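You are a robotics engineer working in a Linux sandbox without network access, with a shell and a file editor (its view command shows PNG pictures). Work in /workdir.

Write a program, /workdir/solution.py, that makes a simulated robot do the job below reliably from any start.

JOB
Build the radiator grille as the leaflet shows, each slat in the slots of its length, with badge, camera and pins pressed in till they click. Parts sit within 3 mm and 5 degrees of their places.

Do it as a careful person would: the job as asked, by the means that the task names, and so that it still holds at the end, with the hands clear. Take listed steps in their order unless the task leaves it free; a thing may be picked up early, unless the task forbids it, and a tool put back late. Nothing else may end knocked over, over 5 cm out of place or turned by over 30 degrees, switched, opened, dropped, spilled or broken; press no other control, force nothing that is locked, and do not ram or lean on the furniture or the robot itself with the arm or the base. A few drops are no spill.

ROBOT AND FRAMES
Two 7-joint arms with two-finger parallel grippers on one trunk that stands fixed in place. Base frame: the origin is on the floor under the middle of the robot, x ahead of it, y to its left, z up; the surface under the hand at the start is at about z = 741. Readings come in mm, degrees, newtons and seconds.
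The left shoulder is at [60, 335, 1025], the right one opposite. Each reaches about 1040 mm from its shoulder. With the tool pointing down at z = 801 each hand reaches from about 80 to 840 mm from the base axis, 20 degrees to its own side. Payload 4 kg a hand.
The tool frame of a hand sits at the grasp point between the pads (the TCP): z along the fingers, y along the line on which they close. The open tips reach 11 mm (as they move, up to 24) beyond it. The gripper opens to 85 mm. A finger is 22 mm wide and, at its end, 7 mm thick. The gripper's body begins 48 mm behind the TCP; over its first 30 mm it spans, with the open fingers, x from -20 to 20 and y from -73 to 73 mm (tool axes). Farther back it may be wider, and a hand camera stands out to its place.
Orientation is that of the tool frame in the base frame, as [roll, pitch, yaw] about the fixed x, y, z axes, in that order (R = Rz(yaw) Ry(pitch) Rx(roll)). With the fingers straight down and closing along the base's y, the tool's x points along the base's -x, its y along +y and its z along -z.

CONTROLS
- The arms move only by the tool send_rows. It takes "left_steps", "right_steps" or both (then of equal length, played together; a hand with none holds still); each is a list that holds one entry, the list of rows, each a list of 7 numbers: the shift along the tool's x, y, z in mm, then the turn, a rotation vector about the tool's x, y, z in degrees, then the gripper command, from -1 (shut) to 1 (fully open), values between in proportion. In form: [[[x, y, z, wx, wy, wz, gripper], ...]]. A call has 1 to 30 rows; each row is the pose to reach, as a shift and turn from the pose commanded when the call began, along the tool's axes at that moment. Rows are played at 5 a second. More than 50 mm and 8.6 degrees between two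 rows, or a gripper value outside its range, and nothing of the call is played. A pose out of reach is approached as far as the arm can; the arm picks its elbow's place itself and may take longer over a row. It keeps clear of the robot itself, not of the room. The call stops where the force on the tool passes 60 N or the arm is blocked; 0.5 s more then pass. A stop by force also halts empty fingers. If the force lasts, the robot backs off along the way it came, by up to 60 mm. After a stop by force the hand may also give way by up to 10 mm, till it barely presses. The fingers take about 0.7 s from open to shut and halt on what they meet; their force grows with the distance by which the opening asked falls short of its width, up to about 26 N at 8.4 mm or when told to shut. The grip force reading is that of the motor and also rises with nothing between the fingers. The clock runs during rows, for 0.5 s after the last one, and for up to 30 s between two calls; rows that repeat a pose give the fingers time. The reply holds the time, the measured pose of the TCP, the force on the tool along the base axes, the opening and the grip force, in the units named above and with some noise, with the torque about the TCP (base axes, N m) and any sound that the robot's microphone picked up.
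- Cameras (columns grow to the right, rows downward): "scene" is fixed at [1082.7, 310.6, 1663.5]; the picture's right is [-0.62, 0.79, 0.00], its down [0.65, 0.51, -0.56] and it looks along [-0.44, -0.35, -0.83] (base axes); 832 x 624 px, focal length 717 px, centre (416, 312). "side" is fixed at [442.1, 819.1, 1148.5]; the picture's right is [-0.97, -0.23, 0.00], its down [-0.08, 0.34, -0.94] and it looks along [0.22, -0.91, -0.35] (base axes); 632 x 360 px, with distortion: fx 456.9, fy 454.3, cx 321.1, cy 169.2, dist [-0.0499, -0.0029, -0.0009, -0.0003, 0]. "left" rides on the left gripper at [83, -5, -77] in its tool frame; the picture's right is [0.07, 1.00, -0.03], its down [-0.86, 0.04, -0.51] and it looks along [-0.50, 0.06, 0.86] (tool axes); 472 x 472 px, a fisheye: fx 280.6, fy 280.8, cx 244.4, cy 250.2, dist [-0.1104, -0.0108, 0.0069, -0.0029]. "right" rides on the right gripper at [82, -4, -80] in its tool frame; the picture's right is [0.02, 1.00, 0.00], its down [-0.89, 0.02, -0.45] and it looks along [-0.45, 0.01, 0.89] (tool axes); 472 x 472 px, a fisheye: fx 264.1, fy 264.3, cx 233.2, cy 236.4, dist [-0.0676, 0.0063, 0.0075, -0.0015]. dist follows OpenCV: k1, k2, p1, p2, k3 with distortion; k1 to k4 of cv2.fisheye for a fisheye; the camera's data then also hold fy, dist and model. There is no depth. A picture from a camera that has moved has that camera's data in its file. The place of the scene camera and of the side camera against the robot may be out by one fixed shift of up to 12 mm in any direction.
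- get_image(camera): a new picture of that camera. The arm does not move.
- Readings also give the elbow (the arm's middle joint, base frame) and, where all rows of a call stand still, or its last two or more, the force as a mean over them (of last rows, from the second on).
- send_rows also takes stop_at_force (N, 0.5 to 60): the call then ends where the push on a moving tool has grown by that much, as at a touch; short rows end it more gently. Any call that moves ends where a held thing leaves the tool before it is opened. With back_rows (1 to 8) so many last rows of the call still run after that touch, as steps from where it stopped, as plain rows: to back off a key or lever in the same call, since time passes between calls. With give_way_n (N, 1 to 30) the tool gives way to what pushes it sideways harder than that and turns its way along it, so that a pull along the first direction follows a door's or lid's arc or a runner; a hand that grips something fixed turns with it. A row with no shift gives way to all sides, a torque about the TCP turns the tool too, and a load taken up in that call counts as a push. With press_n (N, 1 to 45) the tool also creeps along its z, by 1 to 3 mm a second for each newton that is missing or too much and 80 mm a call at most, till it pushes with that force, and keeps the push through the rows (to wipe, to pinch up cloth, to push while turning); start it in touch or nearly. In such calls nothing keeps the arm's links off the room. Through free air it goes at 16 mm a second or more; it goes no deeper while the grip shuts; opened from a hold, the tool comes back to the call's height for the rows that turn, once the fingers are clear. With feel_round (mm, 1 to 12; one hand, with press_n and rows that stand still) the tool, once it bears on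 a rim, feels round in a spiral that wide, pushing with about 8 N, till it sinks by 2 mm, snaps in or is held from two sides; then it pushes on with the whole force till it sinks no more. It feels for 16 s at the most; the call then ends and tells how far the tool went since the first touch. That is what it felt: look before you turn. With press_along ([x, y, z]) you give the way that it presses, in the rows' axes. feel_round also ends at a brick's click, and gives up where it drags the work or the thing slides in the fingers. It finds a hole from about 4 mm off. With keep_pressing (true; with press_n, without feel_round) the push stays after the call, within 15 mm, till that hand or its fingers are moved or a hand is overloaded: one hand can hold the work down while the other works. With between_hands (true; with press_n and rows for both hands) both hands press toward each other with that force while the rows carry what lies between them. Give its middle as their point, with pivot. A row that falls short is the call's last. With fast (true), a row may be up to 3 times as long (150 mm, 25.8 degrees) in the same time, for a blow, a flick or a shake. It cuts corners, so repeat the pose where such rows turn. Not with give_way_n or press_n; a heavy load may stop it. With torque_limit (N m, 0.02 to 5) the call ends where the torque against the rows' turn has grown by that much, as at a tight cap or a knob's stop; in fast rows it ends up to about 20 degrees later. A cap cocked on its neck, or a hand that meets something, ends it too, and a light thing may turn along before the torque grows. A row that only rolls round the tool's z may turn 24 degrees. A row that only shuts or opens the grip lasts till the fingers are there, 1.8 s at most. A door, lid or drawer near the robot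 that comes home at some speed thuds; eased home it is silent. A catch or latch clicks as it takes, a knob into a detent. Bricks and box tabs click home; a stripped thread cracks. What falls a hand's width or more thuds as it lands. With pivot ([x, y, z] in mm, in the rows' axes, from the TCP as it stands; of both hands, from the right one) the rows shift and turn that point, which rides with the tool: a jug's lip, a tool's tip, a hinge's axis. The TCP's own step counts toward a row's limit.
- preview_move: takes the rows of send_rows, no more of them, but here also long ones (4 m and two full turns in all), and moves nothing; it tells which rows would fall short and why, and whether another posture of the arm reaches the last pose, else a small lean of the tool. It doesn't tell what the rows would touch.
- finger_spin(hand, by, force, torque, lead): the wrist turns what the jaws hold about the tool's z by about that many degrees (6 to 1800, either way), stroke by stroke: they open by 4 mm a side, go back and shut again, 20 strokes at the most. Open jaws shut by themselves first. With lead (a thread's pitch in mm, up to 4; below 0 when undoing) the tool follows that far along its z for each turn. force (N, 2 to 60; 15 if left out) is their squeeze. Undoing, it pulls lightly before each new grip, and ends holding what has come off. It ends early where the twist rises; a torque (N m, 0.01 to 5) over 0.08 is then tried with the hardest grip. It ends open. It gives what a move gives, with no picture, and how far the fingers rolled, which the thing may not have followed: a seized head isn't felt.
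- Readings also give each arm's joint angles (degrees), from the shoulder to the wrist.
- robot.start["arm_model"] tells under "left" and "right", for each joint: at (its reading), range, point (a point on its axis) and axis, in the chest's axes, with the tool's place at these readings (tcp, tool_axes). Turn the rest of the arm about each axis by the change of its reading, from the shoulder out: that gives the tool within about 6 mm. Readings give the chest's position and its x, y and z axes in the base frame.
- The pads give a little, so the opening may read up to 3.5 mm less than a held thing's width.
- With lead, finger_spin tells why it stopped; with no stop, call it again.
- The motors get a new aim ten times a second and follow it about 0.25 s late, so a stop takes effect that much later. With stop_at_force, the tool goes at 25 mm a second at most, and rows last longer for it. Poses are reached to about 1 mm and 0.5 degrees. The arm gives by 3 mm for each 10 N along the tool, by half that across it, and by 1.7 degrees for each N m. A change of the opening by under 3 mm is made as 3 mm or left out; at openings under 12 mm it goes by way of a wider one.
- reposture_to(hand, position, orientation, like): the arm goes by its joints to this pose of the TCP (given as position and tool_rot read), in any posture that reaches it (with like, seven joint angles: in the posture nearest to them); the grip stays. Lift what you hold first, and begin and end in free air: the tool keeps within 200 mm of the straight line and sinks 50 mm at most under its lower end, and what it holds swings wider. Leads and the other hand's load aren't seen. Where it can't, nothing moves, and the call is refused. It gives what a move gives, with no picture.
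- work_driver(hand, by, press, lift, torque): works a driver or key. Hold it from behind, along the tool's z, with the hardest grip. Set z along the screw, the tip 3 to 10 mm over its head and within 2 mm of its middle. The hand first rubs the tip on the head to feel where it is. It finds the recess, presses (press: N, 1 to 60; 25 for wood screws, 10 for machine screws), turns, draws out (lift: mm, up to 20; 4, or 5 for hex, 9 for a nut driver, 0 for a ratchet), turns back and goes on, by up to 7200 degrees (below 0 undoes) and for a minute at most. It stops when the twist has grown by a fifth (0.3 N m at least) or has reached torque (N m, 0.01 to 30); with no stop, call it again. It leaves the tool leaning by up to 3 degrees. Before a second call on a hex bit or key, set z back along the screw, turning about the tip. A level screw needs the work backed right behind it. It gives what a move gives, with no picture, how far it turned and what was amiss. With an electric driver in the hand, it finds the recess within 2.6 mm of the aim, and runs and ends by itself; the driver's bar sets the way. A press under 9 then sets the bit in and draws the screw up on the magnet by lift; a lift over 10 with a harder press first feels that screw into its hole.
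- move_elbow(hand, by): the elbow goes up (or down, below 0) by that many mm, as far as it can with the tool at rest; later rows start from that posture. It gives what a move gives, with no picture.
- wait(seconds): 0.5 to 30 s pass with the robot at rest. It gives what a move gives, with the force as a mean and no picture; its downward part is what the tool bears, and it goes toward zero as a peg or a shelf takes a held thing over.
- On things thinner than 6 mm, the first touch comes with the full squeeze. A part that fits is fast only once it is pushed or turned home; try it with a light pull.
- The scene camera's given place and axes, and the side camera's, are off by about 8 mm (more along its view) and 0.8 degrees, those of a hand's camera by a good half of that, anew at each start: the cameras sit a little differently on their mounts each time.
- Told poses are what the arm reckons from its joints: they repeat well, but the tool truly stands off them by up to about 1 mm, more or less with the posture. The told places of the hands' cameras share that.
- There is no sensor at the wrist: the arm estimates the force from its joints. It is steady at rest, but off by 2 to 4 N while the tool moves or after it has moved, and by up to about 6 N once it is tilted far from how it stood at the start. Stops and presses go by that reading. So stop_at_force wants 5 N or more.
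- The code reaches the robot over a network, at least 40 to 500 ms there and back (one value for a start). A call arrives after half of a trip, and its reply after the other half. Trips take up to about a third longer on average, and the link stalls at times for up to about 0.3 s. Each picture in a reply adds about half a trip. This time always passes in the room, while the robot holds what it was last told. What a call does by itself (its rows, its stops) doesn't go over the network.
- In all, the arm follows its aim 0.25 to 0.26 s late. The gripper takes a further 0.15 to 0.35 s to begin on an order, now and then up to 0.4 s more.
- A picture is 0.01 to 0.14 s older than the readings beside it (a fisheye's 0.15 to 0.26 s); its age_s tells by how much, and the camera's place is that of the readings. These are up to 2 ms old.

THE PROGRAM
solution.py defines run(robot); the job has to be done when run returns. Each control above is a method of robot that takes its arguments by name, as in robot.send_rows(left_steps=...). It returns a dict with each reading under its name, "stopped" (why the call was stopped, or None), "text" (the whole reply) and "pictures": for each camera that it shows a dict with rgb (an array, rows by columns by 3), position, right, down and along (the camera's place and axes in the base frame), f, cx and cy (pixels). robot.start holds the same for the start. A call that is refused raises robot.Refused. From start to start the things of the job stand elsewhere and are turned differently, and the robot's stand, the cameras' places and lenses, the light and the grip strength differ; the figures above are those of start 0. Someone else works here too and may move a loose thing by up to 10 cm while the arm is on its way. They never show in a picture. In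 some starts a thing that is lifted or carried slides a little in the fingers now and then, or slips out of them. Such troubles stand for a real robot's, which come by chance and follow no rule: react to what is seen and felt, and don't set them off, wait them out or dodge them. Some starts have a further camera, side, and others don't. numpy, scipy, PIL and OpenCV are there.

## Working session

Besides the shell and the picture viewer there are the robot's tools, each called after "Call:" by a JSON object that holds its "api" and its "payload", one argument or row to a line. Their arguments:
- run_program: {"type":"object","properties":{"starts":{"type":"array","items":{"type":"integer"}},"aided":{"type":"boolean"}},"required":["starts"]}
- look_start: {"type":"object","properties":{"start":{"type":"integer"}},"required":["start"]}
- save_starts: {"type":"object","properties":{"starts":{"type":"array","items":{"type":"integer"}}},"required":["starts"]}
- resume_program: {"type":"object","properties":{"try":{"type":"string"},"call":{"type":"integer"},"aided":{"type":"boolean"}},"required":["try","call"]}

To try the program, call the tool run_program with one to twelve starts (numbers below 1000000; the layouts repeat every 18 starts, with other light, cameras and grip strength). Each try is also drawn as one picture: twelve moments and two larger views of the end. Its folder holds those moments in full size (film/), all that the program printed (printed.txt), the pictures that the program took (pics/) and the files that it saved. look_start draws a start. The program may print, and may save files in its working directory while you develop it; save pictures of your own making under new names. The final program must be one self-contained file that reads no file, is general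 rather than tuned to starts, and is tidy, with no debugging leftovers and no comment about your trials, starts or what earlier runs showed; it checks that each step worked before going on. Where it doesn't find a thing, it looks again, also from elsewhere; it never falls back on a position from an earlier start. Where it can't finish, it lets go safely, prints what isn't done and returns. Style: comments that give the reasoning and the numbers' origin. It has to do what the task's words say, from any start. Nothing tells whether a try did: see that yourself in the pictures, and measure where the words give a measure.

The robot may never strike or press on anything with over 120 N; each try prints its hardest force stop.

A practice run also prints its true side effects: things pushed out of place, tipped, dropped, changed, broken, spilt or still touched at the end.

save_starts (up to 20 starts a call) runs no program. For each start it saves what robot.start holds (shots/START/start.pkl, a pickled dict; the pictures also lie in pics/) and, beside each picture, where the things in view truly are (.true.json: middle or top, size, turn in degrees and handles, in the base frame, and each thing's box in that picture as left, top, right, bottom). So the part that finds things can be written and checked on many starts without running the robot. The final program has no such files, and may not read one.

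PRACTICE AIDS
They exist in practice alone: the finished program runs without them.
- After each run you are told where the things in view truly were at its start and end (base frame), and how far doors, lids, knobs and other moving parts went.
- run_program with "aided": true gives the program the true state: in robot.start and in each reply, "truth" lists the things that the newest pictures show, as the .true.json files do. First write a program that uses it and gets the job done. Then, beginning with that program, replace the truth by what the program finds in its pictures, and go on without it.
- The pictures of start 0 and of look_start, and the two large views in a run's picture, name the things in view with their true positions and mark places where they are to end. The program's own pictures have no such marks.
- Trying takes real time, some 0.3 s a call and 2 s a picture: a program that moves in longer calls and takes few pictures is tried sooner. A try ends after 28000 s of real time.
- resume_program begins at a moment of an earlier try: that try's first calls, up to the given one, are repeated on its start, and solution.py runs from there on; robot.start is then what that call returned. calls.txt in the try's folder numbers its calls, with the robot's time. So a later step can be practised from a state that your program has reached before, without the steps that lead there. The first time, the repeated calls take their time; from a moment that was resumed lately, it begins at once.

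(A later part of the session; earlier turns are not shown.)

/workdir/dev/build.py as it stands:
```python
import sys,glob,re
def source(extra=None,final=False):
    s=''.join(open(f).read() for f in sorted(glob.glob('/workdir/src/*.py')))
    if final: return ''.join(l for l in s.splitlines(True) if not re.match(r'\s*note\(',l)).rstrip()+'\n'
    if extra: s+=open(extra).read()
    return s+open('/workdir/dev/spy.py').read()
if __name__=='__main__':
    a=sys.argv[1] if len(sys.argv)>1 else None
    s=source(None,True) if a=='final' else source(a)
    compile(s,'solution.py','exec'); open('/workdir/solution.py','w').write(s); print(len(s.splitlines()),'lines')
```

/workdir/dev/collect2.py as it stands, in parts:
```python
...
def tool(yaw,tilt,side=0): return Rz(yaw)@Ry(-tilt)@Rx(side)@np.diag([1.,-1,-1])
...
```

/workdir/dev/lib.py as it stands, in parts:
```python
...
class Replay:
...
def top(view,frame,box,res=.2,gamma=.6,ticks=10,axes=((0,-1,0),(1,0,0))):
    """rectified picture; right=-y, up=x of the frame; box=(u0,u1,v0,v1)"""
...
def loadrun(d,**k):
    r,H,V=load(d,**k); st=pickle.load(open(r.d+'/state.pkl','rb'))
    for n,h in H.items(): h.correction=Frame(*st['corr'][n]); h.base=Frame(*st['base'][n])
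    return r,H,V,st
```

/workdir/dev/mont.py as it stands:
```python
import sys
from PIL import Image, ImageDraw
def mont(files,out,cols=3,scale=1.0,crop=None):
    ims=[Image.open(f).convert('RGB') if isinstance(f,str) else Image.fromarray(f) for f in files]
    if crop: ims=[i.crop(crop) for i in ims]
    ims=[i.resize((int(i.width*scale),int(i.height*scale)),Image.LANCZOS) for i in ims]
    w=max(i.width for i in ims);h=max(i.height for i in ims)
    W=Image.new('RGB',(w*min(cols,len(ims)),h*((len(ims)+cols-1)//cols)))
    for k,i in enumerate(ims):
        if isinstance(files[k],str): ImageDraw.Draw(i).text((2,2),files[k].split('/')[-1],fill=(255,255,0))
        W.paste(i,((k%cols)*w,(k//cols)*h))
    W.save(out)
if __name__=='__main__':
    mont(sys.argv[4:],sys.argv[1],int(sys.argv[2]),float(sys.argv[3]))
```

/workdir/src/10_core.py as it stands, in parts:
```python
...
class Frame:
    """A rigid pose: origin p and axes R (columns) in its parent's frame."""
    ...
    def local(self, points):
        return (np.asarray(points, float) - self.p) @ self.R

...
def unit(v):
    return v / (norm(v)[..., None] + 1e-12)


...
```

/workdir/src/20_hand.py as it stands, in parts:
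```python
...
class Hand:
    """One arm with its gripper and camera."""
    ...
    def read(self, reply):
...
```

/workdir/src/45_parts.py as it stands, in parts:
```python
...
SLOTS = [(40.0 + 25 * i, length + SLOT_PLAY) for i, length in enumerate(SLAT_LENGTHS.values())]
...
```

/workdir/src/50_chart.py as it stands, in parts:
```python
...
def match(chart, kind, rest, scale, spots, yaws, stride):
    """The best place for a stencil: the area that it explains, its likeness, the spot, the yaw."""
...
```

View /workdir/v/m.png

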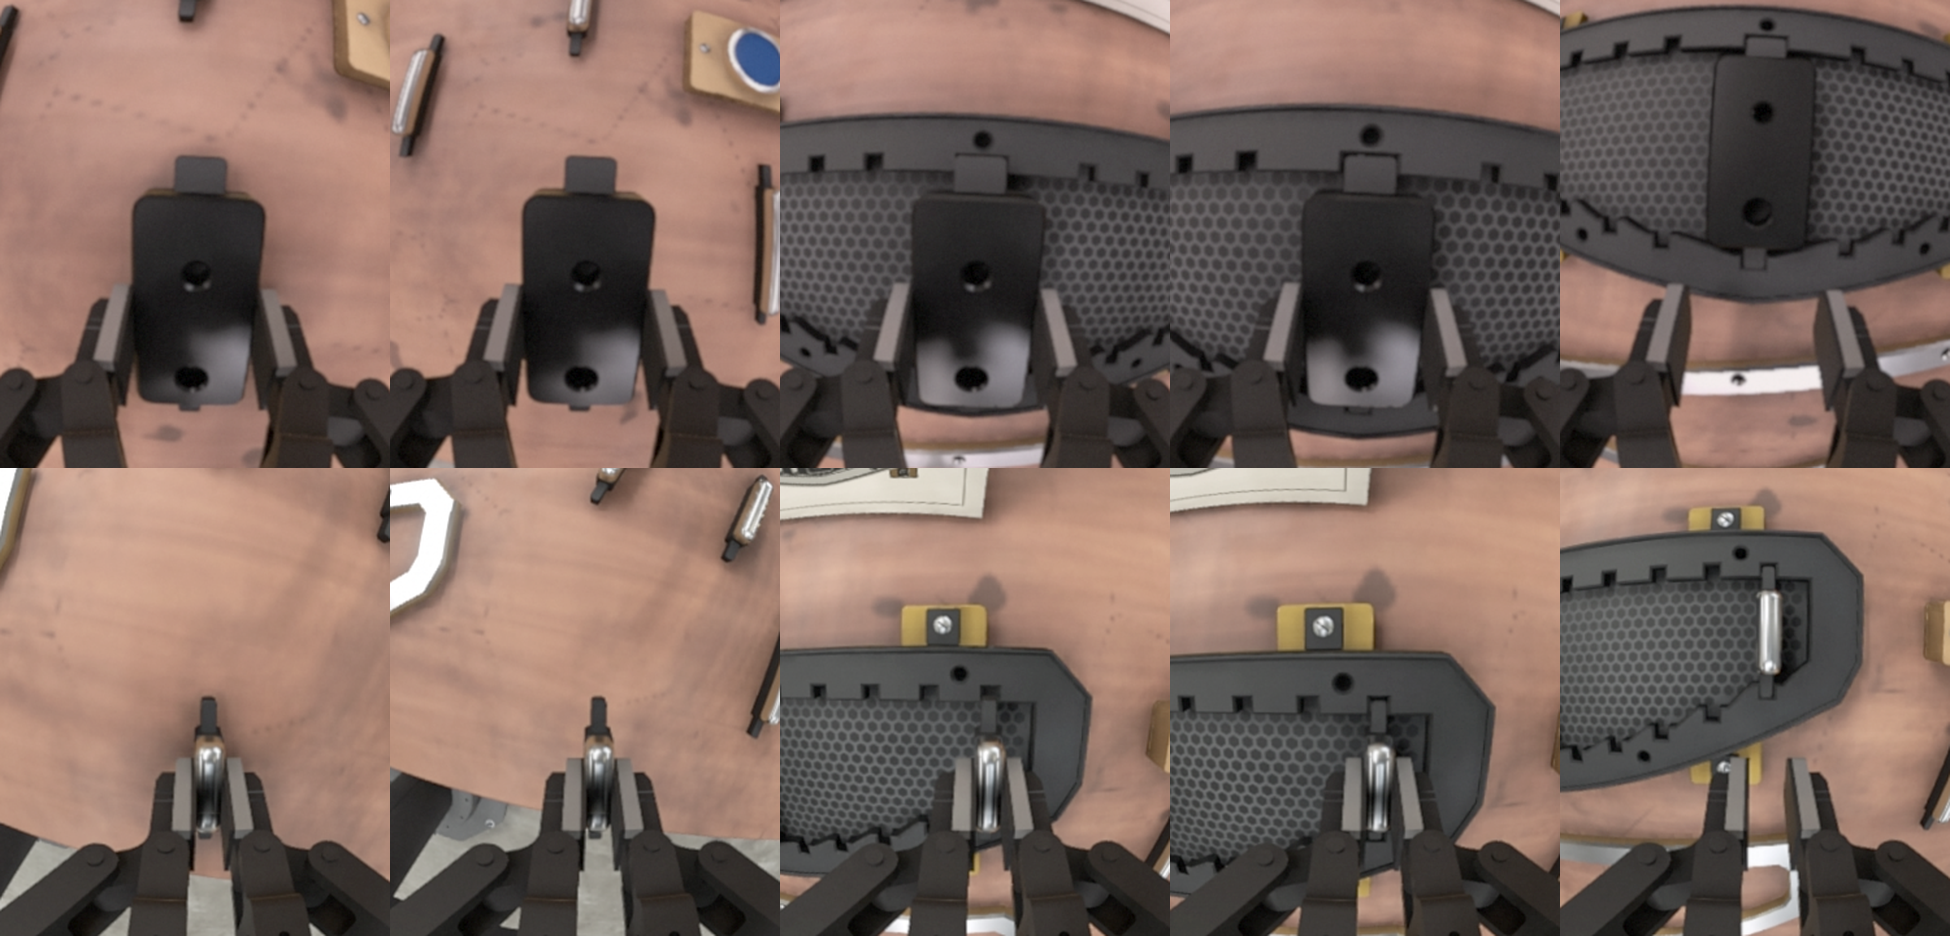

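Call:
{"api": "run_program", "payload": {
  "starts": [0,1,2,4,5,9,13,14],
  "aided": true
}}

```text
start 0: the program ran to its end; ended at 412 s after 246 calls; force stops 0; side effects: none; picture: runs/008_start0/film.png
truly, at the start (base frame, mm): longest slat middle [782.0, 264.0, 753.0], turned -96.0 degrees; longest slat middle [634.0, 164.0, 753.0], turned -84.0 degrees; long slat middle [706.0, -600.0, 753.0], turned -119.0 degrees; long slat middle [508.0, 107.0, 753.0], turned -101.0 degrees; medium slat middle [592.0, -390.0, 753.0], turned 70.0 degrees; medium slat middle [475.0, -497.0, 753.0], turned 77.0 degrees; short slat middle [568.0, -466.0, 753.0], turned 70.0 degrees; short slat middle [723.0, 351.0, 753.0], turned 75.0 degrees; shortest slat middle [646.0, 104.0, 753.0], turned 70.0 degrees; shortest slat middle [429.0, -393.0, 753.0], turned 97.0 degrees; centre bar middle [632.0, 267.0, 751.0], turned -94.0 degrees; grille surround middle [501.0, -119.0, 747.0], turned -90.0 degrees; ring badge middle [737.0, 178.0, 756.0], turned -96.0 degrees; front camera middle [731.0, 123.0, 758.0], turned -96.0 degrees; push pin middle [680.0, -391.0, 761.0], turned -96.0 degrees; push pin middle [677.0, -423.0, 761.0], turned -96.0 degrees
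truly, at the end (base frame, mm): longest slat middle [687.0, -97.0, 768.0], turned -96.0 degrees; longest slat middle [679.0, -178.0, 768.0], turned -96.0 degrees; long slat middle [679.0, -203.0, 768.0], turned -96.0 degrees; long slat middle [693.0, -71.0, 768.0], turned -96.0 degrees; medium slat middle [700.0, -47.0, 768.0], turned 84.0 degrees; medium slat middle [609.0, -316.0, 753.0], turned 87.0 degrees; short slat middle [568.0, -466.0, 753.0], turned 70.0 degrees; short slat middle [723.0, 351.0, 753.0], turned 75.0 degrees; shortest slat middle [646.0, 104.0, 753.0], turned 70.0 degrees; shortest slat middle [429.0, -393.0, 753.0], turned 97.0 degrees; centre bar middle [679.0, -136.0, 765.0], turned -96.0 degrees; grille surround middle [501.0, -119.0, 747.0], turned -90.0 degrees; ring badge middle [737.0, 178.0, 756.0], turned -96.0 degrees; front camera middle [731.0, 123.0, 758.0], turned -96.0 degrees; push pin middle [680.0, -391.0, 761.0], turned -96.0 degrees; push pin middle [677.0, -423.0, 761.0], turned -96.0 degrees
CRASH ^^^^^^^^^^^^^^^^^^^^^^^^^^^^^^^
  File "solution.py", line 155, in move
    raise Failed(f"the {self.name} hand didn't get there ({trouble})")
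<run_path>.Failed: the right hand didn't get there (stopped in row 9 (right hand): the held thing left the tool; the commanded pose is now the measured one)

start 1: the program ran to its end; ended at 254 s after 138 calls; force stops 0; side effects: none; picture: runs/008_start1/film.png
truly, at the start (base frame, mm): longest slat middle [467.0, 258.0, 759.0], turned 73.0 degrees; longest slat middle [499.0, 344.0, 759.0], turned 111.0 degrees; long slat middle [799.0, 353.0, 759.0], turned 142.0 degrees; long slat middle [614.0, 249.0, 759.0], turned 115.0 degrees; medium slat middle [629.0, -245.0, 759.0], turned 95.0 degrees; medium slat middle [515.0, -278.0, 759.0], turned 77.0 degrees; short slat middle [631.0, -286.0, 759.0], turned 82.0 degrees; short slat middle [665.0, -454.0, 759.0], turned 70.0 degrees; shortest slat middle [537.0, -370.0, 759.0], turned -80.0 degrees; shortest slat middle [593.0, 465.0, 759.0], turned -119.0 degrees; centre bar middle [514.0, 411.0, 757.0], turned -97.0 degrees; grille surround middle [527.0, -11.0, 753.0], turned -95.0 degrees; ring badge middle [688.0, 333.0, 763.0], turned -85.0 degrees; front camera middle [694.0, 272.0, 765.0], turned -85.0 degrees; push pin middle [738.0, -234.0, 768.0], turned -85.0 degrees; push pin middle [741.0, -269.0, 768.0], turned -85.0 degrees
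truly, at the end (base frame, mm): longest slat middle [467.0, 258.0, 759.0], turned 73.0 degrees; longest slat middle [602.0, 205.0, 752.0], turned 98.0 degrees; long slat middle [799.0, 353.0, 759.0], turned 142.0 degrees; long slat middle [614.0, 250.0, 759.0], turned 114.0 degrees; medium slat middle [629.0, -245.0, 759.0], turned 95.0 degrees; medium slat middle [515.0, -278.0, 759.0], turned 77.0 degrees; short slat middle [631.0, -286.0, 759.0], turned 82.0 degrees; short slat middle [665.0, -454.0, 759.0], turned 70.0 degrees; shortest slat middle [537.0, -370.0, 759.0], turned -80.0 degrees; shortest slat middle [593.0, 465.0, 759.0], turned -119.0 degrees; centre bar middle [690.0, 10.0, 773.0], turned -85.0 degrees; grille surround middle [527.0, -12.0, 753.0], turned -95.0 degrees; ring badge middle [688.0, 333.0, 763.0], turned -85.0 degrees; front camera middle [694.0, 272.0, 765.0], turned -85.0 degrees; push pin middle [738.0, -234.0, 768.0], turned -85.0 degrees; push pin middle [741.0, -269.0, 768.0], turned -85.0 degrees
CRASH ^^^^^^^^^^^^^^^^^^^^^^^^^^^^^^^^^
  File "solution.py", line 155, in move
    raise Failed(f"the {self.name} hand didn't get there ({trouble})")
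<run_path>.Failed: the left hand didn't get there (stopped in row 7 (left hand): the held thing left the tool; the commanded pose is now the measured one)

start 2: the program ran to its end; ended at 424 s after 324 calls; force stops 0; side effects: none; picture: runs/008_start2/film.png
truly, at the start (base frame, mm): longest slat middle [608.0, 323.0, 761.0], turned -65.0 degrees; longest slat middle [685.0, -258.0, 761.0], turned -94.0 degrees; long slat middle [599.0, 243.0, 761.0], turned -83.0 degrees; long slat middle [497.0, -356.0, 761.0], turned -71.0 degrees; medium slat middle [523.0, -449.0, 761.0], turned 111.0 degrees; medium slat middle [653.0, -334.0, 761.0], turned 72.0 degrees; short slat middle [648.0, 388.0, 761.0], turned 62.0 degrees; short slat middle [578.0, 206.0, 761.0], turned 89.0 degrees; shortest slat middle [456.0, 181.0, 761.0], turned 103.0 degrees; shortest slat middle [818.0, -484.0, 761.0], turned 115.0 degrees; centre bar middle [513.0, 346.0, 758.0], turned -98.0 degrees; grille surround middle [524.0, -40.0, 755.0], turned -99.0 degrees; ring badge middle [713.0, 261.0, 764.0], turned -89.0 degrees; front camera middle [714.0, 205.0, 766.0], turned -89.0 degrees; push pin middle [722.0, -311.0, 769.0], turned -89.0 degrees; push pin middle [722.0, -343.0, 769.0], turned -89.0 degrees
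truly, at the end (base frame, mm): longest slat middle [695.0, -18.0, 776.0], turned -89.0 degrees; longest slat middle [685.0, -258.0, 761.0], turned -94.0 degrees; long slat middle [698.0, 8.0, 776.0], turned -89.0 degrees; long slat middle [699.0, -124.0, 776.0], turned -89.0 degrees; medium slat middle [705.0, -150.0, 776.0], turned 91.0 degrees; medium slat middle [701.0, 33.0, 776.0], turned 90.0 degrees; short slat middle [706.0, 59.0, 776.0], turned 91.0 degrees; short slat middle [710.0, -174.0, 776.0], turned 91.0 degrees; shortest slat middle [711.0, 83.0, 776.0], turned 91.0 degrees; shortest slat middle [716.0, -199.0, 776.0], turned 91.0 degrees; centre bar middle [693.0, -59.0, 778.0], turned 91.0 degrees; grille surround middle [524.0, -40.0, 755.0], turned -99.0 degrees; ring badge middle [713.0, 261.0, 764.0], turned -89.0 degrees; front camera middle [714.0, 205.0, 766.0], turned -89.0 degrees; push pin middle [722.0, -311.0, 769.0], turned -89.0 degrees; push pin middle [722.0, -343.0, 769.0], turned -89.0 degrees

start 4: the program ran to its end; ended at 507 s after 347 calls; force stops 0; side effects: none; picture: runs/008_start4/film.png
truly, at the start (base frame, mm): longest slat middle [492.0, -463.0, 759.0], turned -107.0 degrees; longest slat middle [562.0, 160.0, 759.0], turned 102.0 degrees; long slat middle [543.0, -313.0, 759.0], turned -94.0 degrees; long slat middle [589.0, -355.0, 759.0], turned -107.0 degrees; medium slat middle [854.0, 205.0, 759.0], turned 54.0 degrees; medium slat middle [597.0, -452.0, 759.0], turned 61.0 degrees; short slat middle [713.0, 324.0, 759.0], turned 69.0 degrees; short slat middle [808.0, -488.0, 759.0], turned 106.0 degrees; shortest slat middle [509.0, 241.0, 759.0], turned 84.0 degrees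; shortest slat middle [606.0, 208.0, 759.0], turned -104.0 degrees; centre bar middle [552.0, 336.0, 757.0], turned -123.0 degrees; grille surround middle [508.0, -82.0, 752.0], turned -83.0 degrees; ring badge middle [727.0, 232.0, 763.0], turned -92.0 degrees; front camera middle [725.0, 168.0, 765.0], turned -92.0 degrees; push pin middle [707.0, -334.0, 768.0], turned -92.0 degrees; push pin middle [706.0, -371.0, 768.0], turned -92.0 degrees
truly, at the end (base frame, mm): longest slat middle [691.0, -136.0, 776.0], turned -92.0 degrees; longest slat middle [694.0, -43.0, 776.0], turned 88.0 degrees; long slat middle [700.0, -15.0, 776.0], turned -92.0 degrees; long slat middle [694.0, -166.0, 776.0], turned -92.0 degrees; medium slat middle [705.0, 15.0, 776.0], turned 88.0 degrees; medium slat middle [698.0, -194.0, 776.0], turned 88.0 degrees; short slat middle [712.0, 44.0, 776.0], turned 88.0 degrees; short slat middle [702.0, -223.0, 776.0], turned 88.0 degrees; shortest slat middle [719.0, 72.0, 776.0], turned 88.0 degrees; shortest slat middle [708.0, -253.0, 776.0], turned -92.0 degrees; centre bar middle [688.0, -90.0, 774.0], turned -92.0 degrees; grille surround middle [508.0, -82.0, 752.0], turned -83.0 degrees; ring badge middle [727.0, 232.0, 763.0], turned -92.0 degrees; front camera middle [725.0, 168.0, 765.0], turned -92.0 degrees; push pin middle [707.0, -334.0, 768.0], turned -92.0 degrees; push pin middle [706.0, -371.0, 768.0], turned -92.0 degrees

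start 5: the program ran to its end; ended at 509 s after 347 calls; force stops 0; side effects: none; picture: runs/008_start5/film.png
truly, at the start (base frame, mm): longest slat middle [500.0, -357.0, 759.0], turned -70.0 degrees; longest slat middle [584.0, -296.0, 759.0], turned -99.0 degrees; long slat middle [684.0, 364.0, 759.0], turned 121.0 degrees; long slat middle [518.0, 300.0, 759.0], turned 73.0 degrees; medium slat middle [629.0, -370.0, 759.0], turned -110.0 degrees; medium slat middle [600.0, 441.0, 759.0], turned -106.0 degrees; short slat middle [588.0, 196.0, 759.0], turned -77.0 degrees; short slat middle [612.0, -251.0, 759.0], turned -96.0 degrees; shortest slat middle [523.0, 228.0, 759.0], turned -110.0 degrees; shortest slat middle [515.0, -261.0, 759.0], turned -88.0 degrees; centre bar middle [529.0, 365.0, 756.0], turned -86.0 degrees; grille surround middle [531.0, -20.0, 752.0], turned -94.0 degrees; ring badge middle [703.0, 307.0, 762.0], turned -87.0 degrees; front camera middle [705.0, 251.0, 764.0], turned -87.0 degrees; push pin middle [731.0, -264.0, 766.0], turned -87.0 degrees; push pin middle [732.0, -297.0, 766.0], turned -87.0 degrees
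truly, at the end (base frame, mm): longest slat middle [698.0, -53.0, 773.0], turned -87.0 degrees; longest slat middle [694.0, 28.0, 773.0], turned -87.0 degrees; long slat middle [696.0, 53.0, 773.0], turned 93.0 degrees; long slat middle [703.0, -78.0, 773.0], turned 93.0 degrees; medium slat middle [708.0, -103.0, 773.0], turned -87.0 degrees; medium slat middle [698.0, 78.0, 773.0], turned -87.0 degrees; short slat middle [702.0, 104.0, 773.0], turned -87.0 degrees; short slat middle [713.0, -128.0, 773.0], turned -87.0 degrees; shortest slat middle [707.0, 129.0, 773.0], turned -87.0 degrees; shortest slat middle [720.0, -153.0, 773.0], turned -87.0 degrees; centre bar middle [692.0, -13.0, 771.0], turned -87.0 degrees; grille surround middle [531.0, -20.0, 752.0], turned -94.0 degrees; ring badge middle [703.0, 307.0, 762.0], turned -87.0 degrees; front camera middle [705.0, 251.0, 764.0], turned -87.0 degrees; push pin middle [731.0, -264.0, 766.0], turned -87.0 degrees; push pin middle [732.0, -297.0, 766.0], turned -87.0 degrees

start 9: the program ran to its end; ended at 480 s after 345 calls; force stops 0; side effects: none; picture: runs/008_start9/film.png
truly, at the start (base frame, mm): longest slat middle [600.0, 306.0, 751.0], turned -64.0 degrees; longest slat middle [666.0, -227.0, 751.0], turned -82.0 degrees; long slat middle [757.0, 460.0, 751.0], turned 106.0 degrees; long slat middle [441.0, 265.0, 751.0], turned 116.0 degrees; medium slat middle [624.0, -508.0, 751.0], turned -71.0 degrees; medium slat middle [593.0, -276.0, 751.0], turned 120.0 degrees; short slat middle [496.0, -348.0, 751.0], turned 89.0 degrees; short slat middle [563.0, -430.0, 751.0], turned -75.0 degrees; shortest slat middle [568.0, 243.0, 751.0], turned 96.0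 degrees; shortest slat middle [785.0, 266.0, 751.0], turned 123.0 degrees; centre bar middle [467.0, 396.0, 749.0], turned -82.0 degrees; grille surround middle [503.0, 5.0, 745.0], turned -71.0 degrees; ring badge middle [688.0, 307.0, 755.0], turned -87.0 degrees; front camera middle [691.0, 251.0, 756.0], turned -87.0 degrees; push pin middle [719.0, -264.0, 759.0], turned -87.0 degrees; push pin middle [721.0, -297.0, 759.0], turned -87.0 degrees
truly, at the end (base frame, mm): longest slat middle [681.0, 27.0, 766.0], turned -87.0 degrees; longest slat middle [685.0, -54.0, 766.0], turned -87.0 degrees; long slat middle [683.0, 53.0, 766.0], turned 93.0 degrees; long slat middle [690.0, -79.0, 766.0], turned 93.0 degrees; medium slat middle [695.0, -104.0, 766.0], turned -87.0 degrees; medium slat middle [686.0, 78.0, 766.0], turned 93.0 degrees; short slat middle [689.0, 103.0, 766.0], turned 93.0 degrees; short slat middle [702.0, -129.0, 766.0], turned -87.0 degrees; shortest slat middle [709.0, -153.0, 766.0], turned 93.0 degrees; shortest slat middle [693.0, 129.0, 766.0], turned 93.0 degrees; centre bar middle [680.0, -13.0, 764.0], turned -87.0 degrees; grille surround middle [503.0, 5.0, 745.0], turned -71.0 degrees; ring badge middle [688.0, 307.0, 755.0], turned -87.0 degrees; front camera middle [691.0, 251.0, 756.0], turned -87.0 degrees; push pin middle [719.0, -264.0, 759.0], turned -87.0 degrees; push pin middle [721.0, -297.0, 759.0], turned -87.0 degrees

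start 13: the program ran to its end; ended at 496 s after 350 calls; force stops 0; side effects: none; picture: runs/008_start13/film.png
truly, at the start (base frame, mm): longest slat middle [588.0, 164.0, 745.0], turned 83.0 degrees; longest slat middle [605.0, -318.0, 745.0], turned -71.0 degrees; long slat middle [578.0, 248.0, 745.0], turned -55.0 degrees; long slat middle [624.0, -421.0, 745.0], turned -89.0 degrees; medium slat middle [614.0, -278.0, 745.0], turned 97.0 degrees; medium slat middle [596.0, 332.0, 745.0], turned -82.0 degrees; short slat middle [573.0, -360.0, 745.0], turned -67.0 degrees; short slat middle [806.0, 315.0, 745.0], turned -92.0 degrees; shortest slat middle [678.0, 414.0, 745.0], turned -103.0 degrees; shortest slat middle [665.0, -483.0, 745.0], turned -91.0 degrees; centre bar middle [567.0, 428.0, 742.0], turned -80.0 degrees; grille surround middle [511.0, -59.0, 738.0], turned -99.0 degrees; ring badge middle [711.0, 293.0, 748.0], turned -87.0 degrees; front camera middle [714.0, 233.0, 750.0], turned -87.0 degrees; push pin middle [743.0, -275.0, 753.0], turned -87.0 degrees; push pin middle [745.0, -310.0, 753.0], turned -87.0 degrees
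truly, at the end (base frame, mm): longest slat middle [703.0, 16.0, 761.0], turned 93.0 degrees; longest slat middle [709.0, -73.0, 761.0], turned -87.0 degrees; long slat middle [705.0, 43.0, 761.0], turned -87.0 degrees; long slat middle [714.0, -99.0, 761.0], turned -87.0 degrees; medium slat middle [719.0, -125.0, 761.0], turned 93.0 degrees; medium slat middle [708.0, 70.0, 761.0], turned -87.0 degrees; short slat middle [726.0, -152.0, 761.0], turned -87.0 degrees; short slat middle [713.0, 98.0, 761.0], turned -87.0 degrees; shortest slat middle [717.0, 125.0, 761.0], turned -87.0 degrees; shortest slat middle [734.0, -179.0, 761.0], turned -87.0 degrees; centre bar middle [703.0, -29.0, 758.0], turned -87.0 degrees; grille surround middle [511.0, -59.0, 738.0], turned -99.0 degrees; ring badge middle [711.0, 293.0, 748.0], turned -87.0 degrees; front camera middle [714.0, 233.0, 750.0], turned -87.0 degrees; push pin middle [743.0, -275.0, 753.0], turned -87.0 degrees; push pin middle [745.0, -310.0, 753.0], turned -87.0 degrees

start 14: the program ran to its end; ended at 586 s after 344 calls; force stops 0; side effects: none; picture: runs/008_start14/film.png
truly, at the start (base frame, mm): longest slat middle [613.0, 204.0, 746.0], turned -79.0 degrees; longest slat middle [557.0, -359.0, 746.0], turned -89.0 degrees; long slat middle [660.0, -280.0, 746.0], turned 75.0 degrees; long slat middle [584.0, -424.0, 746.0], turned -106.0 degrees; medium slat middle [795.0, 363.0, 746.0], turned -99.0 degrees; medium slat middle [584.0, 239.0, 746.0], turned -98.0 degrees; short slat middle [548.0, 300.0, 746.0], turned -82.0 degrees; short slat middle [713.0, 443.0, 746.0], turned -72.0 degrees; shortest slat middle [524.0, -308.0, 746.0], turned -73.0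 degrees; shortest slat middle [792.0, -447.0, 746.0], turned 119.0 degrees; centre bar middle [570.0, 389.0, 744.0], turned -109.0 degrees; grille surround middle [518.0, -59.0, 740.0], turned -99.0 degrees; ring badge middle [718.0, 293.0, 750.0], turned -89.0 degrees; front camera middle [719.0, 228.0, 752.0], turned -89.0 degrees; push pin middle [730.0, -273.0, 756.0], turned -89.0 degrees; push pin middle [730.0, -311.0, 756.0], turned -89.0 degrees
truly, at the end (base frame, mm): longest slat middle [700.0, 16.0, 764.0], turned -89.0 degrees; longest slat middle [703.0, -78.0, 764.0], turned -89.0 degrees; long slat middle [704.0, 45.0, 764.0], turned 91.0 degrees; long slat middle [707.0, -106.0, 764.0], turned -89.0 degrees; medium slat middle [707.0, 75.0, 764.0], turned -89.0 degrees; medium slat middle [712.0, -135.0, 764.0], turned -89.0 degrees; short slat middle [718.0, -164.0, 764.0], turned -89.0 degrees; short slat middle [713.0, 103.0, 764.0], turned -89.0 degrees; shortest slat middle [719.0, 133.0, 764.0], turned -89.0 degrees; shortest slat middle [725.0, -193.0, 764.0], turned 91.0 degrees; centre bar middle [698.0, -31.0, 761.0], turned -89.0 degrees; grille surround middle [518.0, -59.0, 740.0], turned -99.0 degrees; ring badge middle [718.0, 293.0, 750.0], turned -89.0 degrees; front camera middle [719.0, 228.0, 752.0], turned -89.0 degrees; push pin middle [730.0, -273.0, 756.0], turned -89.0 degrees; push pin middle [730.0, -311.0, 756.0], turned -89.0 degrees
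```

```bash
cd /workdir
for s in 0 1; do echo == $s; grep -E "HELD|INSERT|left the|sound|heard" runs/008_start$s/notes.txt | sed -E 's/HELD.*in tool/HELD/' | cut -c1-220; done; echo; for s in 2 4 5 9 13 14; do echo == $s; grep -E "HELD|INSERT" runs/008_start$s/notes.txt | sed -E 's/.*HELD.*in tool <\[([^,]*),.*/H \1/; s/.*INSERT \w* (\[[^]]*\]).*/\1/' | tr '\n' ' '; echo; done; grep -A3 "PART centre\|PART longest slat right" runs/008_start2/notes.txt | cut -c1-220
```

```text
== 0
[116] HELD <[0.61, 0.02, -1.37] 0.06>
[121] INSERT True [0.01, -0.7, 0.93] [-0.8, -1.1, 3.5] [0.27, 0.47, 0.07]
[137] HELD <[-0.74, -0.05, -0.25] 0.50>
[142] INSERT False [0.64, -0.15, 0.31] [-3.0, 2.3, 1.9] [0.06, 0.3, -0.07]
[159] HELD <[0.51, -0.12, -0.24] 0.74>
[164] INSERT True [0.65, -0.72, 0.39] [1.8, -0.5, 1.5] [-0.03, -0.14, 0.12]
[181] HELD <[0.17, -0.23, -0.19] 0.82>
[186] INSERT False [0.31, -0.18, 0.74] [-1.3, -0.2, 5.0] [0.01, 0.41, -0.08]
[203] HELD <[0.53, 0.37, -1.3] -0.10>
[208] INSERT True [0.15, -0.77, 3.94] [-2.1, -1.8, 0.7] [0.09, -0.49, 0.3]
[224] HELD <[-0.66, -0.11, -0.65] 0.50>
[229] INSERT False [0.72, 0.54, 0.41] [-1.2, 0.2, 4.6] [0.12, -0.4, 0.19]
[245] HELD <[-0.07, 0.15, -0.48] 0.36>
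[246]   reply stopped in row 9 (right hand): the held thing left the tool 
<run_path>.Failed: the right hand didn't get there (stopped in row 9 (right hand): the held thing left the tool; the commanded pose is now the measured one)
== 1
[116] HELD <[-0.79, -0.2, -2.42] -0.18>
[121] INSERT True [-0.18, 0.36, 1.8] [1.5, -1.4, 0.6] [0.13, 0.04, 0.04]
[137] HELD <[-0.66, -0.49, -0.86] 0.37>
[138]   reply stopped in row 7 (left hand): the held thing left the tool 
<run_path>.Failed: the left hand didn't get there (stopped in row 7 (left hand): the held thing left the tool; the commanded pose is now the measured one)

== 2
H 0.46 [0.56, 0.32, 8.86] H 0.16 [0.82, 1.0, 8.24] H -0.25 [0.47, -0.32, -0.32] H -0.62 [-0.05, -0.22, -0.11] H -0.7 [0.63, 0.33, -0.65] H 0.14 [0.88, -0.19, -0.64] H 0.24 [0.41, 0.42, -0.07] H -0.32 [0.56, -0.26, 0.05] H -0.08 [0.89, 0.32, 0.44] H -0.06 [0.67, -0.17, -1.32] 
== 4
H -0.01 [-0.07, -0.59, 0.5] H 0.22 [0.63, 0.32, 0.7] H 0.97 [0.42, -0.33, 0.17] H -0.3 [0.71, 0.77, 0.71] H 0.18 [0.61, -0.68, 8.85] H -0.08 [0.27, -0.32, 1.83] H -0.51 [-0.03, -0.29, -0.19] H -0.66 [0.2, -0.09, 0.44] H 0.31 [0.4, -0.41, 0.24] H -0.51 [-0.25, -0.31, 8.92] H -0.43 [0.29, -0.41, 7.97] 
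== 5
H 0.51 [-0.05, 0.04, 0.78] H -0.1 [0.05, 0.5, 0.74] H 0.07 [-0.02, -0.21, -0.34] H 0.67 [0.43, 0.76, 5.71] H 0.01 [0.38, -0.06, 0.93] H -0.67 [0.14, 0.05, 1.03] H -0.59 [1.09, -0.27, 0.29] H 0.2 [0.21, -0.21, 0.27] H 0.7 [0.26, -0.65, 0.08] H -0.68 [0.43, 0.55, 0.27] H 0.06 [0.36, -0.54, -0.1] 
== 9
H 0.15 [0.19, -0.03, -0.05] H -0.59 [0.44, 0.61, 7.06] H -0.52 [0.29, -0.81, -0.3] H 0.1 [0.75, 0.26, -0.46] H -0.6 [0.71, -0.76, 0.45] H -0.39 [0.79, -0.32, -0.53] H 0.17 [0.35, -0.67, -0.17] H -0.14 [0.77, 0.08, 0.24] H -0.27 [1.05, -0.67, 0.48] H -0.68 [0.71, -0.08, -0.54] H -0.58 [0.34, -0.48, 6.91] 
== 13
H 0.75 [0.01, -0.1, -0.35] H 0.04 [0.46, 0.07, 8.49] H -0.59 [0.15, -0.47, 0.01] H -1.1 [-0.05, 0.64, 2.18] H -0.24 [-0.12, -0.29, 7.3] H -0.46 [0.05, 0.55, 0.2] H -0.38 [-0.2, -0.47, 0.45] H -0.57 [0.48, -0.19, -0.79] H -0.15 [-0.13, -0.85, 0.44] H -0.08 [0.4, -0.1, -0.14] H 0.47 [0.62, -0.71, 8.01] 
== 14
H -0.08 [0.79, -0.63, 0.28] H 0.42 [0.12, -0.19, -0.08] H 0.21 [0.45, -0.52, -0.15] H -0.85 [0.51, 0.74, -0.19] H -0.54 [-0.31, -0.36, -0.33] H -0.55 [-0.2, 0.26, 7.76] H -0.84 [-0.09, -0.65, 1.03] H 0.05 [-0.29, -0.54, -0.27] H 0.08 [-0.44, -0.76, 7.74] H -0.89 [0.14, -0.24, 7.79] H -0.03 [1.04, 0.43, 0.04] 
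[110] PART centre bar left 15 <[515.0, 344.0, 749.49] 172.76> <[513.75, 346.08, 749.49] 171.75> 0.82 ('centre bar', [513.0, 346.0, 758.0], -98.0, 0, [749.0, 768.0])
[112] down False [-0.3, 0.7, -2.0] 52.8
[113] grip 40.8 [-0.55, 1.44, -2.31] 57.3
[116] HELD <[0.07, -0.49, -1.15] 0.19> [0.19, -0.19, -0.06] 0.82 [0.21, 0.31, 0.66, 0.02, 0.02, 0.01, 0.0] 40.8 in tool <[0.46, -0.75, -0.09] 0.21>
```

```bash
cd /workdir/dev && cat > t1.py <<'E'
from lib import *
for s in (0,1):
    r=Replay(f'008_start{s}')
    for n,kw,rep in r.calls[-4:]:
        if n=='send_rows':
            k=[k for k in kw if 'steps' in k][0]; h=k[:-6]; print(s,len(kw[k][0]),np.round(kw[k][0][-1],1),rep['time_s'],rep[h+'_position'],rep[h+'_finger_gap'],rep[h+'_gripper_force'])
    print(r.calls[-1][2]['text'][:330]); print([k for k in r.calls[-1][2] if k not in r.start])
E
python t1.py
```

```text
0 3 [ 14.   -0.2 -52.8   0.1  -0.   -0.3  -1. ] 408.3 [469.2, -494.1, 826.6] 10.5 25.2
0 11 [ 132.2 -306.6   56.1    1.8   -0.    -6.6   -1. ] 411.4 [656.3, -250.3, 826.3] 0.0 19.4
time_s: 411.4
left_position: [440.7, 500.1, 959.1]
left_tool_rot: [179.9, -15.0, -0.1]
left_force: [1.5, -1.2, 2.9]
left_wrist_torque: [0.12, 0.5, 0.0]
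left_finger_gap: 13.6
left_gripper_force: 0.1
left_joint angles: [-4.9, 12.5, 29.9, 113.5, -20.8, 44.9, 47.2]
left_elbow: [153.0, 344.0, 1435.1]
right_position: [656.3, -250.3, 8
["right joints allow a turn about the tool's z of", 'stopped in row 9 (right hand)']
1 3 [ 14.3  -0.6 -52.2  -0.1  -0.3  -0.3  -1. ] 250.8 [494.0, 341.8, 833.5] 11.2 36.8
1 11 [ 65.2 337.9  36.5  -4.3   0.1  15.9  -1. ] 253.6 [614.4, 160.1, 833.4] 0.0 28.4
time_s: 253.6
left_position: [614.4, 160.1, 833.4]
left_tool_rot: [-179.6, -14.5, 11.2]
left_force: [-1.5, -1.2, -0.8]
left_wrist_torque: [0.1, -0.38, -0.06]
left_finger_gap: 0.0
left_gripper_force: 28.4
left_joint angles: [41.7, 44.7, 34.4, 91.0, -25.7, 39.4, -11.1]
left_elbow: [287.1, 137.0, 1322.0]
right_position: [440.6, -50
["left joints allow a turn about the tool's z of", 'stopped in row 7 (left hand)']
```

```bash
cd /workdir/dev && cat > t1.py <<'E'
from lib import *
import re
for s,cnt in ((13,3),(14,0)):
    r=Replay(f'008_start{s}')
    idx=[int(re.match(r'\[(\d+)',l)[1]) for l in open(r.d+'/notes.txt') if 'INSERT' in l]
    for i in idx[1:1+cnt]:
        print()
        for j in range(i-5,i+3):
            n,kw,rep=r.calls[j]
            if n!='send_rows': continue
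            k=[k for k in kw if 'steps' in k][0]; h=Hand(r,k[:-6]); prev=[c[2] for c in r.calls[:j] if c[0]!='get_image'][-1]; h.read(prev)
            row=np.array(kw[k][0][-1]); goal=h.pose*Frame(row[:3],Rotation.from_rotvec(row[3:6],degrees=True).as_matrix()); p0=h.pose.p; h.read(rep)
            print(j+1,h.name,len(kw[k][0]),goal.p-p0,'err',h.pose.p-goal.p,Rotation.from_matrix(h.pose.R@goal.R.T).as_rotvec(degrees=True),'F',h.force,round(rep['time_s']-prev['time_s'],1),(rep['stopped'] or '')[:20])
E
python t1.py; cd ..; grep -h -B1 "INSERT True \[[^]]*, [5-9]\.[0-9]*\]" runs/008_start{4,5,9,13,14}/notes.txt | grep -v '^--' | paste - - | cut -c1-170
```

```text
138 left 8 [ 115.27 -148.86  -18.64] err [ 0.33 -0.24  0.44] [ 0.12 -0.41  0.16] F [-0.1 -2.2 -0.4] 2.5 
139 left 1 [0. 0. 0.] err [-0.4  1.2 -0.1] [-0.32  0.48 -0.08] F [-0.24 -2.1  -0.01] 0.8 
141 left 2 [ -0.64  -2.16 -10.04] err [-0.76 -0.84 -0.26] [ 0.14 -0.34 -0.1 ] F [ 0.  -2.2  0. ] 1.3 
142 left 14 [  1.04   0.73 -13.59] err [ 0.46  0.07 11.49] [-0.08 -0.21  0.2 ] F [-0.8 -1.8  0. ] 2.2 stopped in row 7 (le
144 left 3 [0. 0. 0.] err [0. 0. 0.] [0. 0. 0.] F [-0.4  -2.05 -0.23] 1.7 
145 left 4 [-0.46 -0.07 21.51] err [-0.04 -0.33 -0.11] [ 0.38  0.12 -0.27] F [ 0.1 -1.7  0.4] 1.4 

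160 right 9 [103.83 247.94 -19.4 ] err [ 0.07  0.36 -0.6 ] [ 0.09 -0.1   0.13] F [ 1.3  1.7 -0.5] 2.7 
161 right 1 [0. 0. 0.] err [-0.2 -0.4  0.1] [-0.01  0.1   0.  ] F [ 1.33  1.66 -0.42] 0.9 
163 right 2 [-0.23  0.08 -8.91] err [ 0.03 -0.18 -0.09] [ 0.09 -0.05  0.11] F [-0.8  1.7  1.6] 1.4 
164 right 14 [  0.05   0.37 -13.91] err [ 0.15 -0.47  3.01] [-0.1  -0.01 -0.03] F [ 2.2 -2.6  2.6] 3.5 
166 right 3 [0. 0. 0.] err [0. 0. 0.] [0. 0. 0.] F [-0.03 -0.18 -1.19] 2.1 
167 right 4 [-0.15  0.47 29.99] err [-0.15  0.83 -2.79] [-0.09 -0.11 -0.03] F [ 1.7  0.5 -0.4] 1.5 

182 left 9 [ 128.75 -202.17  -19.3 ] err [ 0.25 -0.43 -0.4 ] [-0.3   0.36  0.09] F [-0.3  0.   0.2] 2.9 
183 left 1 [0. 0. 0.] err [0.1 0.3 0.2] [ 0.  -0.   0.1] F [-0.33 -0.21  0.06] 0.8 
185 left 2 [-0.78 -1.04 -8.97] err [ 0.08 -0.66  0.07] [ 0.   -0.12 -0.11] F [ 0.  -0.2  0.2] 1.4 
186 left 14 [ -0.15   0.46 -13.88] err [-0.05  0.64  5.18] [ 0.1   0.01 -0.04] F [-0.2 -0.3  0.8] 3.4 stopped in row 14 (l
188 left 3 [0. 0. 0.] err [-0.5 -0.8  0. ] [0. 0. 0.] F [ 0.23 -0.36  1.09] 1.8 
189 left 4 [ 0.55  0.16 27.82] err [-0.25 -0.16 -0.32] [ 0.1   0.01 -0.04] F [-0.3 -1.1  1. ] 1.5 
[206]   reply stopped in row 6 (right hand): touch 	[206] INSERT True [0.61, -0.68, 8.85] [1.1, -0.8, 1.9] [0.4, 0.09, 0.07]
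[317]   reply stopped in row 7 (left hand): touch 	[317] INSERT True [-0.25, -0.31, 8.92] [-0.1, 0.0, 0.5] [0.22, 0.04, -0.3]
[339]   reply stopped in row 8 (right hand): touch 	[339] INSERT True [0.29, -0.41, 7.97] [0.3, -1.1, 0.3] [0.28, -0.13, 0.03]
[186]   reply stopped in row 11 (left hand): touch 	[186] INSERT True [0.43, 0.76, 5.71] [-0.3, 0.2, -0.5] [-0.05, -0.24, 0.01]
[142]   reply stopped in row 9 (left hand): touch 	[142] INSERT True [0.44, 0.61, 7.06] [1.3, 1.6, 1.2] [0.02, 0.21, -0.01]
[337]   reply stopped in row 9 (right hand): touch 	[337] INSERT True [0.34, -0.48, 6.91] [-0.4, -0.2, 0.6] [-0.09, 0.16, 0.04]
[142]   reply stopped in row 7 (left hand): touch 	[142] INSERT True [0.46, 0.07, 8.49] [-0.8, 0.4, 0.0] [0.11, -0.18, -0.11]
[208]   reply stopped in row 6 (right hand): touch 	[208] INSERT True [-0.12, -0.29, 7.3] [-2.7, -0.4, 0.9] [-0.08, 0.24, 0.15]
[342]   reply stopped in row 8 (right hand): touch 	[342] INSERT True [0.62, -0.71, 8.01] [-3.6, -2.0, 2.1] [0.27, -0.24, 0.21]
[229]   reply stopped in row 8 (left hand): touch 	[229] INSERT True [-0.2, 0.26, 7.76] [1.5, 0.7, 0.4] [-0.14, 0.36, 0.02]
[292]   reply stopped in row 9 (left hand): touch 	[292] INSERT True [-0.44, -0.76, 7.74] [-0.8, -0.8, 1.0] [-0.09, 0.61, -0.06]
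[314]   reply stopped in row 7 (right hand): touch 	[314] INSERT True [0.14, -0.24, 7.79] [-1.7, -0.1, 1.2] [0.07, 0.12, -0.03]
```

```bash
cd /workdir/dev && cat > t1.py <<'E'
from lib import *
r=Replay('008_start5')
h=Hand(r,'right'); cmd=h.pose
for j,(n,kw,rep) in enumerate(r.calls[:260]):
    if n=='reposture_to' and kw['hand']==h.name:
        h.read(rep); cmd=Frame(kw['position'],Rotation.from_euler('xyz',kw['orientation'],degrees=True).as_matrix()); print(j+1,'reposture',h.pose.p-cmd.p)
    if n!='send_rows' or h.name+'_steps' not in kw: continue
    row=np.array(kw[h.name+'_steps'][0][-1]); p0=cmd.p; cmd=cmd*Frame(row[:3],Rotation.from_rotvec(row[3:6],degrees=True).as_matrix()); h.read(rep)
    if j>92 and j<215: print(j+1,len(kw[h.name+'_steps'][0]),'F' if 'stop_at_force' in kw else ' ',(cmd.p-p0).round(1),'err',h.pose.p-cmd.p,Rotation.from_matrix(h.pose.R@cmd.R.T).as_rotvec(degrees=True),h.force.round(1),(rep['stopped'] or '')[:20])
    if rep['stopped']: d=unit(cmd.p-p0); cmd=Frame(p0+d*((h.pose.p-p0)@d),cmd.R)
E
python t1.py
```

```text
6 reposture [-0.3  0.2  0.5]
94 11   [ 208.4  373.8 -138.5] err [-0.25  0.09 -0.68] [-0.15 -0.01 -0.05] [-0.1 -1.2  0.3] 
95 1   [0. 0. 0.] err [-0.25 -0.11 -0.38] [-0.05 -0.1  -0.03] [ 0.  -1.2  0.4] 
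97 4   [ 36.3 112.6  -6.7] err [-0.89  0.67 -0.38] [0.01 0.1  0.2 ] [-1.   0.   0.2] 
98 1   [0. 0. 0.] err [-0.59  0.17 -0.18] [0.11 0.1  0.21] [-0.6 -0.8 -0.1] 
100 3   [-78.9  -3.7   2.3] err [-0.56 -0.33  0.24] [ 0.16 -0.02  0.  ] [ 0.5 -0.7  1.8] 
101 1   [0. 0. 0.] err [-0.36 -0.23 -0.06] [ 0.16 -0.02  0.  ] [ 0.5 -0.6  1.8] 
103 3   [50.6 72.8  5.9] err [-0.44 -0.17 -0.22] [-0.21  0.07 -0.13] [ 0.7 -0.1  1.2] 
104 1   [0. 0. 0.] err [-0.44 -0.17  0.08] [-0.21  0.07 -0.13] [ 0.7 -0.4  1.1] 
106 17   [-215.4 -556.6  134.7] err [-0.24 -0.55 -0.16] [ 0.01 -0.03 -0.02] [-0.2  1.   0.9] 
129 8   [ 103.2  206.4 -100.6] err [-0.12  0.69 -0.21] [-0.18  0.    0.1 ] [ 0.1 -1.2  0. ] 
130 2   [-17.6   8.8 -33.3] err [-0.39 -0.03  0.32] [-0.28  0.02  0.24] [-0.8 -1.4  0.1] 
131 1   [0. 0. 0.] err [-0.39 -0.13  0.32] [-0.28  0.02  0.24] [-0.8 -1.4  0.2] 
133 3   [ 52.2  -8.9 -16. ] err [-0.34 -0.58 -0.56] [-0.09  0.19  0.04] [-0.6 -1.4  0.6] 
134 6 F [ -0.2   0.8 -29.3] err [-0.46 -0.54 -0.44] [ 0.16 -0.05 -0.22] [ 0.1 -0.4  1. ] 
135 3   [0. 0. 0.] err [-0.36 -0.54 -0.24] [ 0.15 -0.15 -0.22] [ 0.2 -0.3  1.1] 
137 3   [ 0.1  0.4 54.5] err [-0.39 -0.09 -0.11] [-0.24 -0.08  0.08] [-0.4 -0.3  1.2] 
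139 11   [110.8 321.  -18.8] err [-0.52  0.64 -1.13] [-0.   -0.26  0.13] [-1.1 -0.6  1.7] 
140 1   [0. 0. 0.] err [-0.32 -0.36 -0.13] [-0.   -0.26  0.03] [-1.  -0.3  1.6] 
142 2   [ -0.7  -0.2 -10.2] err [-0.59 -0.13 -0.24] [ 0.18  0.01 -0.01] [-0.6 -0.6  0.6] 
143 14 F [  0.4  -0.2 -13.9] err [-0.55  0.42  3.5 ] [ 0.   -0.3   0.05] [ 0.2 -1.3  1.4] stopped in row 14 (r
145 3   [0. 0. 0.] err [-0.26  0.26 -0.02] [ 0.   -0.3   0.05] [-0.3 -1.6  1.1] 
146 4   [-0.1 -0.4 29.3] err [-0.46  0.26 -0.68] [-0.2  -0.11  0.11] [ 0.  -0.6  0.3] 
147 3   [-53.1  -2.5   6.4] err [-0.74  0.07 -0.09] [0.18 0.01 0.02] [0.5 0.  1.6] 
148 1   [0. 0. 0.] err [-0.64  0.37 -0.09] [ 0.09  0.   -0.  ] [-0.1  0.2  1.4] 
150 12   [-176.4 -381.5   28.3] err [-0.9   0.41  0.43] [-0.04 -0.05 -0.12] [-0.3 -0.1  0.8] 
151 2   [-14.8 -19.7 -34.4] err [-0.64  0.37 -0.21] [-0.01 -0.15 -0.19] [0.4 0.4 2.5] 
152 1   [0. 0. 0.] err [-0.64  0.47 -0.21] [-0.1  -0.18 -0.22] [0.6 0.3 2.4] 
154 3   [ 50.1  18.2 -15.2] err [-0.32  0.64  0.11] [-0.02  0.08  0.04] [-1.7 -0.9  1.4] 
155 7 F [ -0.3  -0.6 -30.1] err [-0.06  0.6  -0.07] [ 0.17 -0.17  0.26] [-0.9 -0.8  2.3] 
156 3   [0. 0. 0.] err [-0.36  0.6  -0.37] [ 0.14 -0.08 -0.24] [-1.4 -0.7  1.8] 
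158 3   [ 0.2  0.2 55.3] err [-0.75  0.54  0.79] [-0.18 -0.35 -0.06] [-0.3  0.   1.3] 
160 12   [198.5 305.7 -20.7] err [-0.16  0.42  0.07] [-0.01 -0.12  0.23] [ 0.1 -1.3  0.2] 
161 1   [0. 0. 0.] err [-0.46  0.12 -0.13] [-0.11 -0.12  0.2 ] [-0.1 -1.3  0.3] 
163 2   [-0.3 -0.1 -8.8] err [-0.98 -0.01 -0.27] [-0.    0.19 -0.1 ] [-0.1 -0.9  0.6] 
164 14 F [  0.6   0.3 -13.6] err [-1.04 -0.22  2.39] [-0.09 -0.02 -0.06] [ 0.2 -2.   1.9] stopped in row 14 (r
166 3   [0. 0. 0.] err [-0.84 -0.16 -0.04] [-0.09 -0.02 -0.06] [ 0.3 -1.5  1.3] 
167 5   [-0.1  0.2 30.3] err [-0.77  0.08  0.12] [-0.17 -0.22 -0.03] [-0.3 -0.1  0.1] 
168 3   [-53.1  -2.9   5.7] err [-0.8   0.34  0.12] [-0.19  0.08  0.03] [-0.9 -0.6  1.9] 
169 1   [0. 0. 0.] err [-0.5   0.24 -0.38] [-0.29  0.17  0.01] [-1.4 -0.7  1.6] 
171 14   [-199.7 -444.9  128.9] err [-0.87  0.54  0.42] [ 0.02  0.13 -0.04] [-0.5  0.2  1.3] 
```

```bash
cd /workdir/dev && cat > t1.py <<'E'
from lib import *
import re
ims=[]
for s,ii in ((4,(206,317,339)),(5,(186,)),(9,(142,337)),(13,(142,208,342)),(14,(229,292,314))):
    r,H,V,st=loadrun(f'008_start{s}',only={j for i in ii for j in range(i-3,i+8)})
    for i in ii:
        v=V[i+1]; b=v.hand.base; S=st['BS']; y=b.local(v.tool.p)[1]/S; y=np.sign(y)*min(SLOTS,key=lambda q:abs(q[0]-abs(y)))[0]
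        f=b*Frame([0,y*S,0]); w=V[min(j for j in V if j>i+1)]
        L=[q[1] for q in SLOTS if q[0]==abs(y)][0]*S
        g=lambda im:np.uint8(np.clip(im*1.7,0,255))
        ims.append(np.vstack([g(top(v,f,(-10,10,-16,8),.125,ticks=0)),g(top(w,f,(-10,10,-14,6),.125,ticks=0)),g(top(w,f,(-10,10,-L-6,-L+14),.125,ticks=0))]))
mont(ims,'/workdir/v/m.png',12,1)
E
python t1.py
```

```text
(no output)
```

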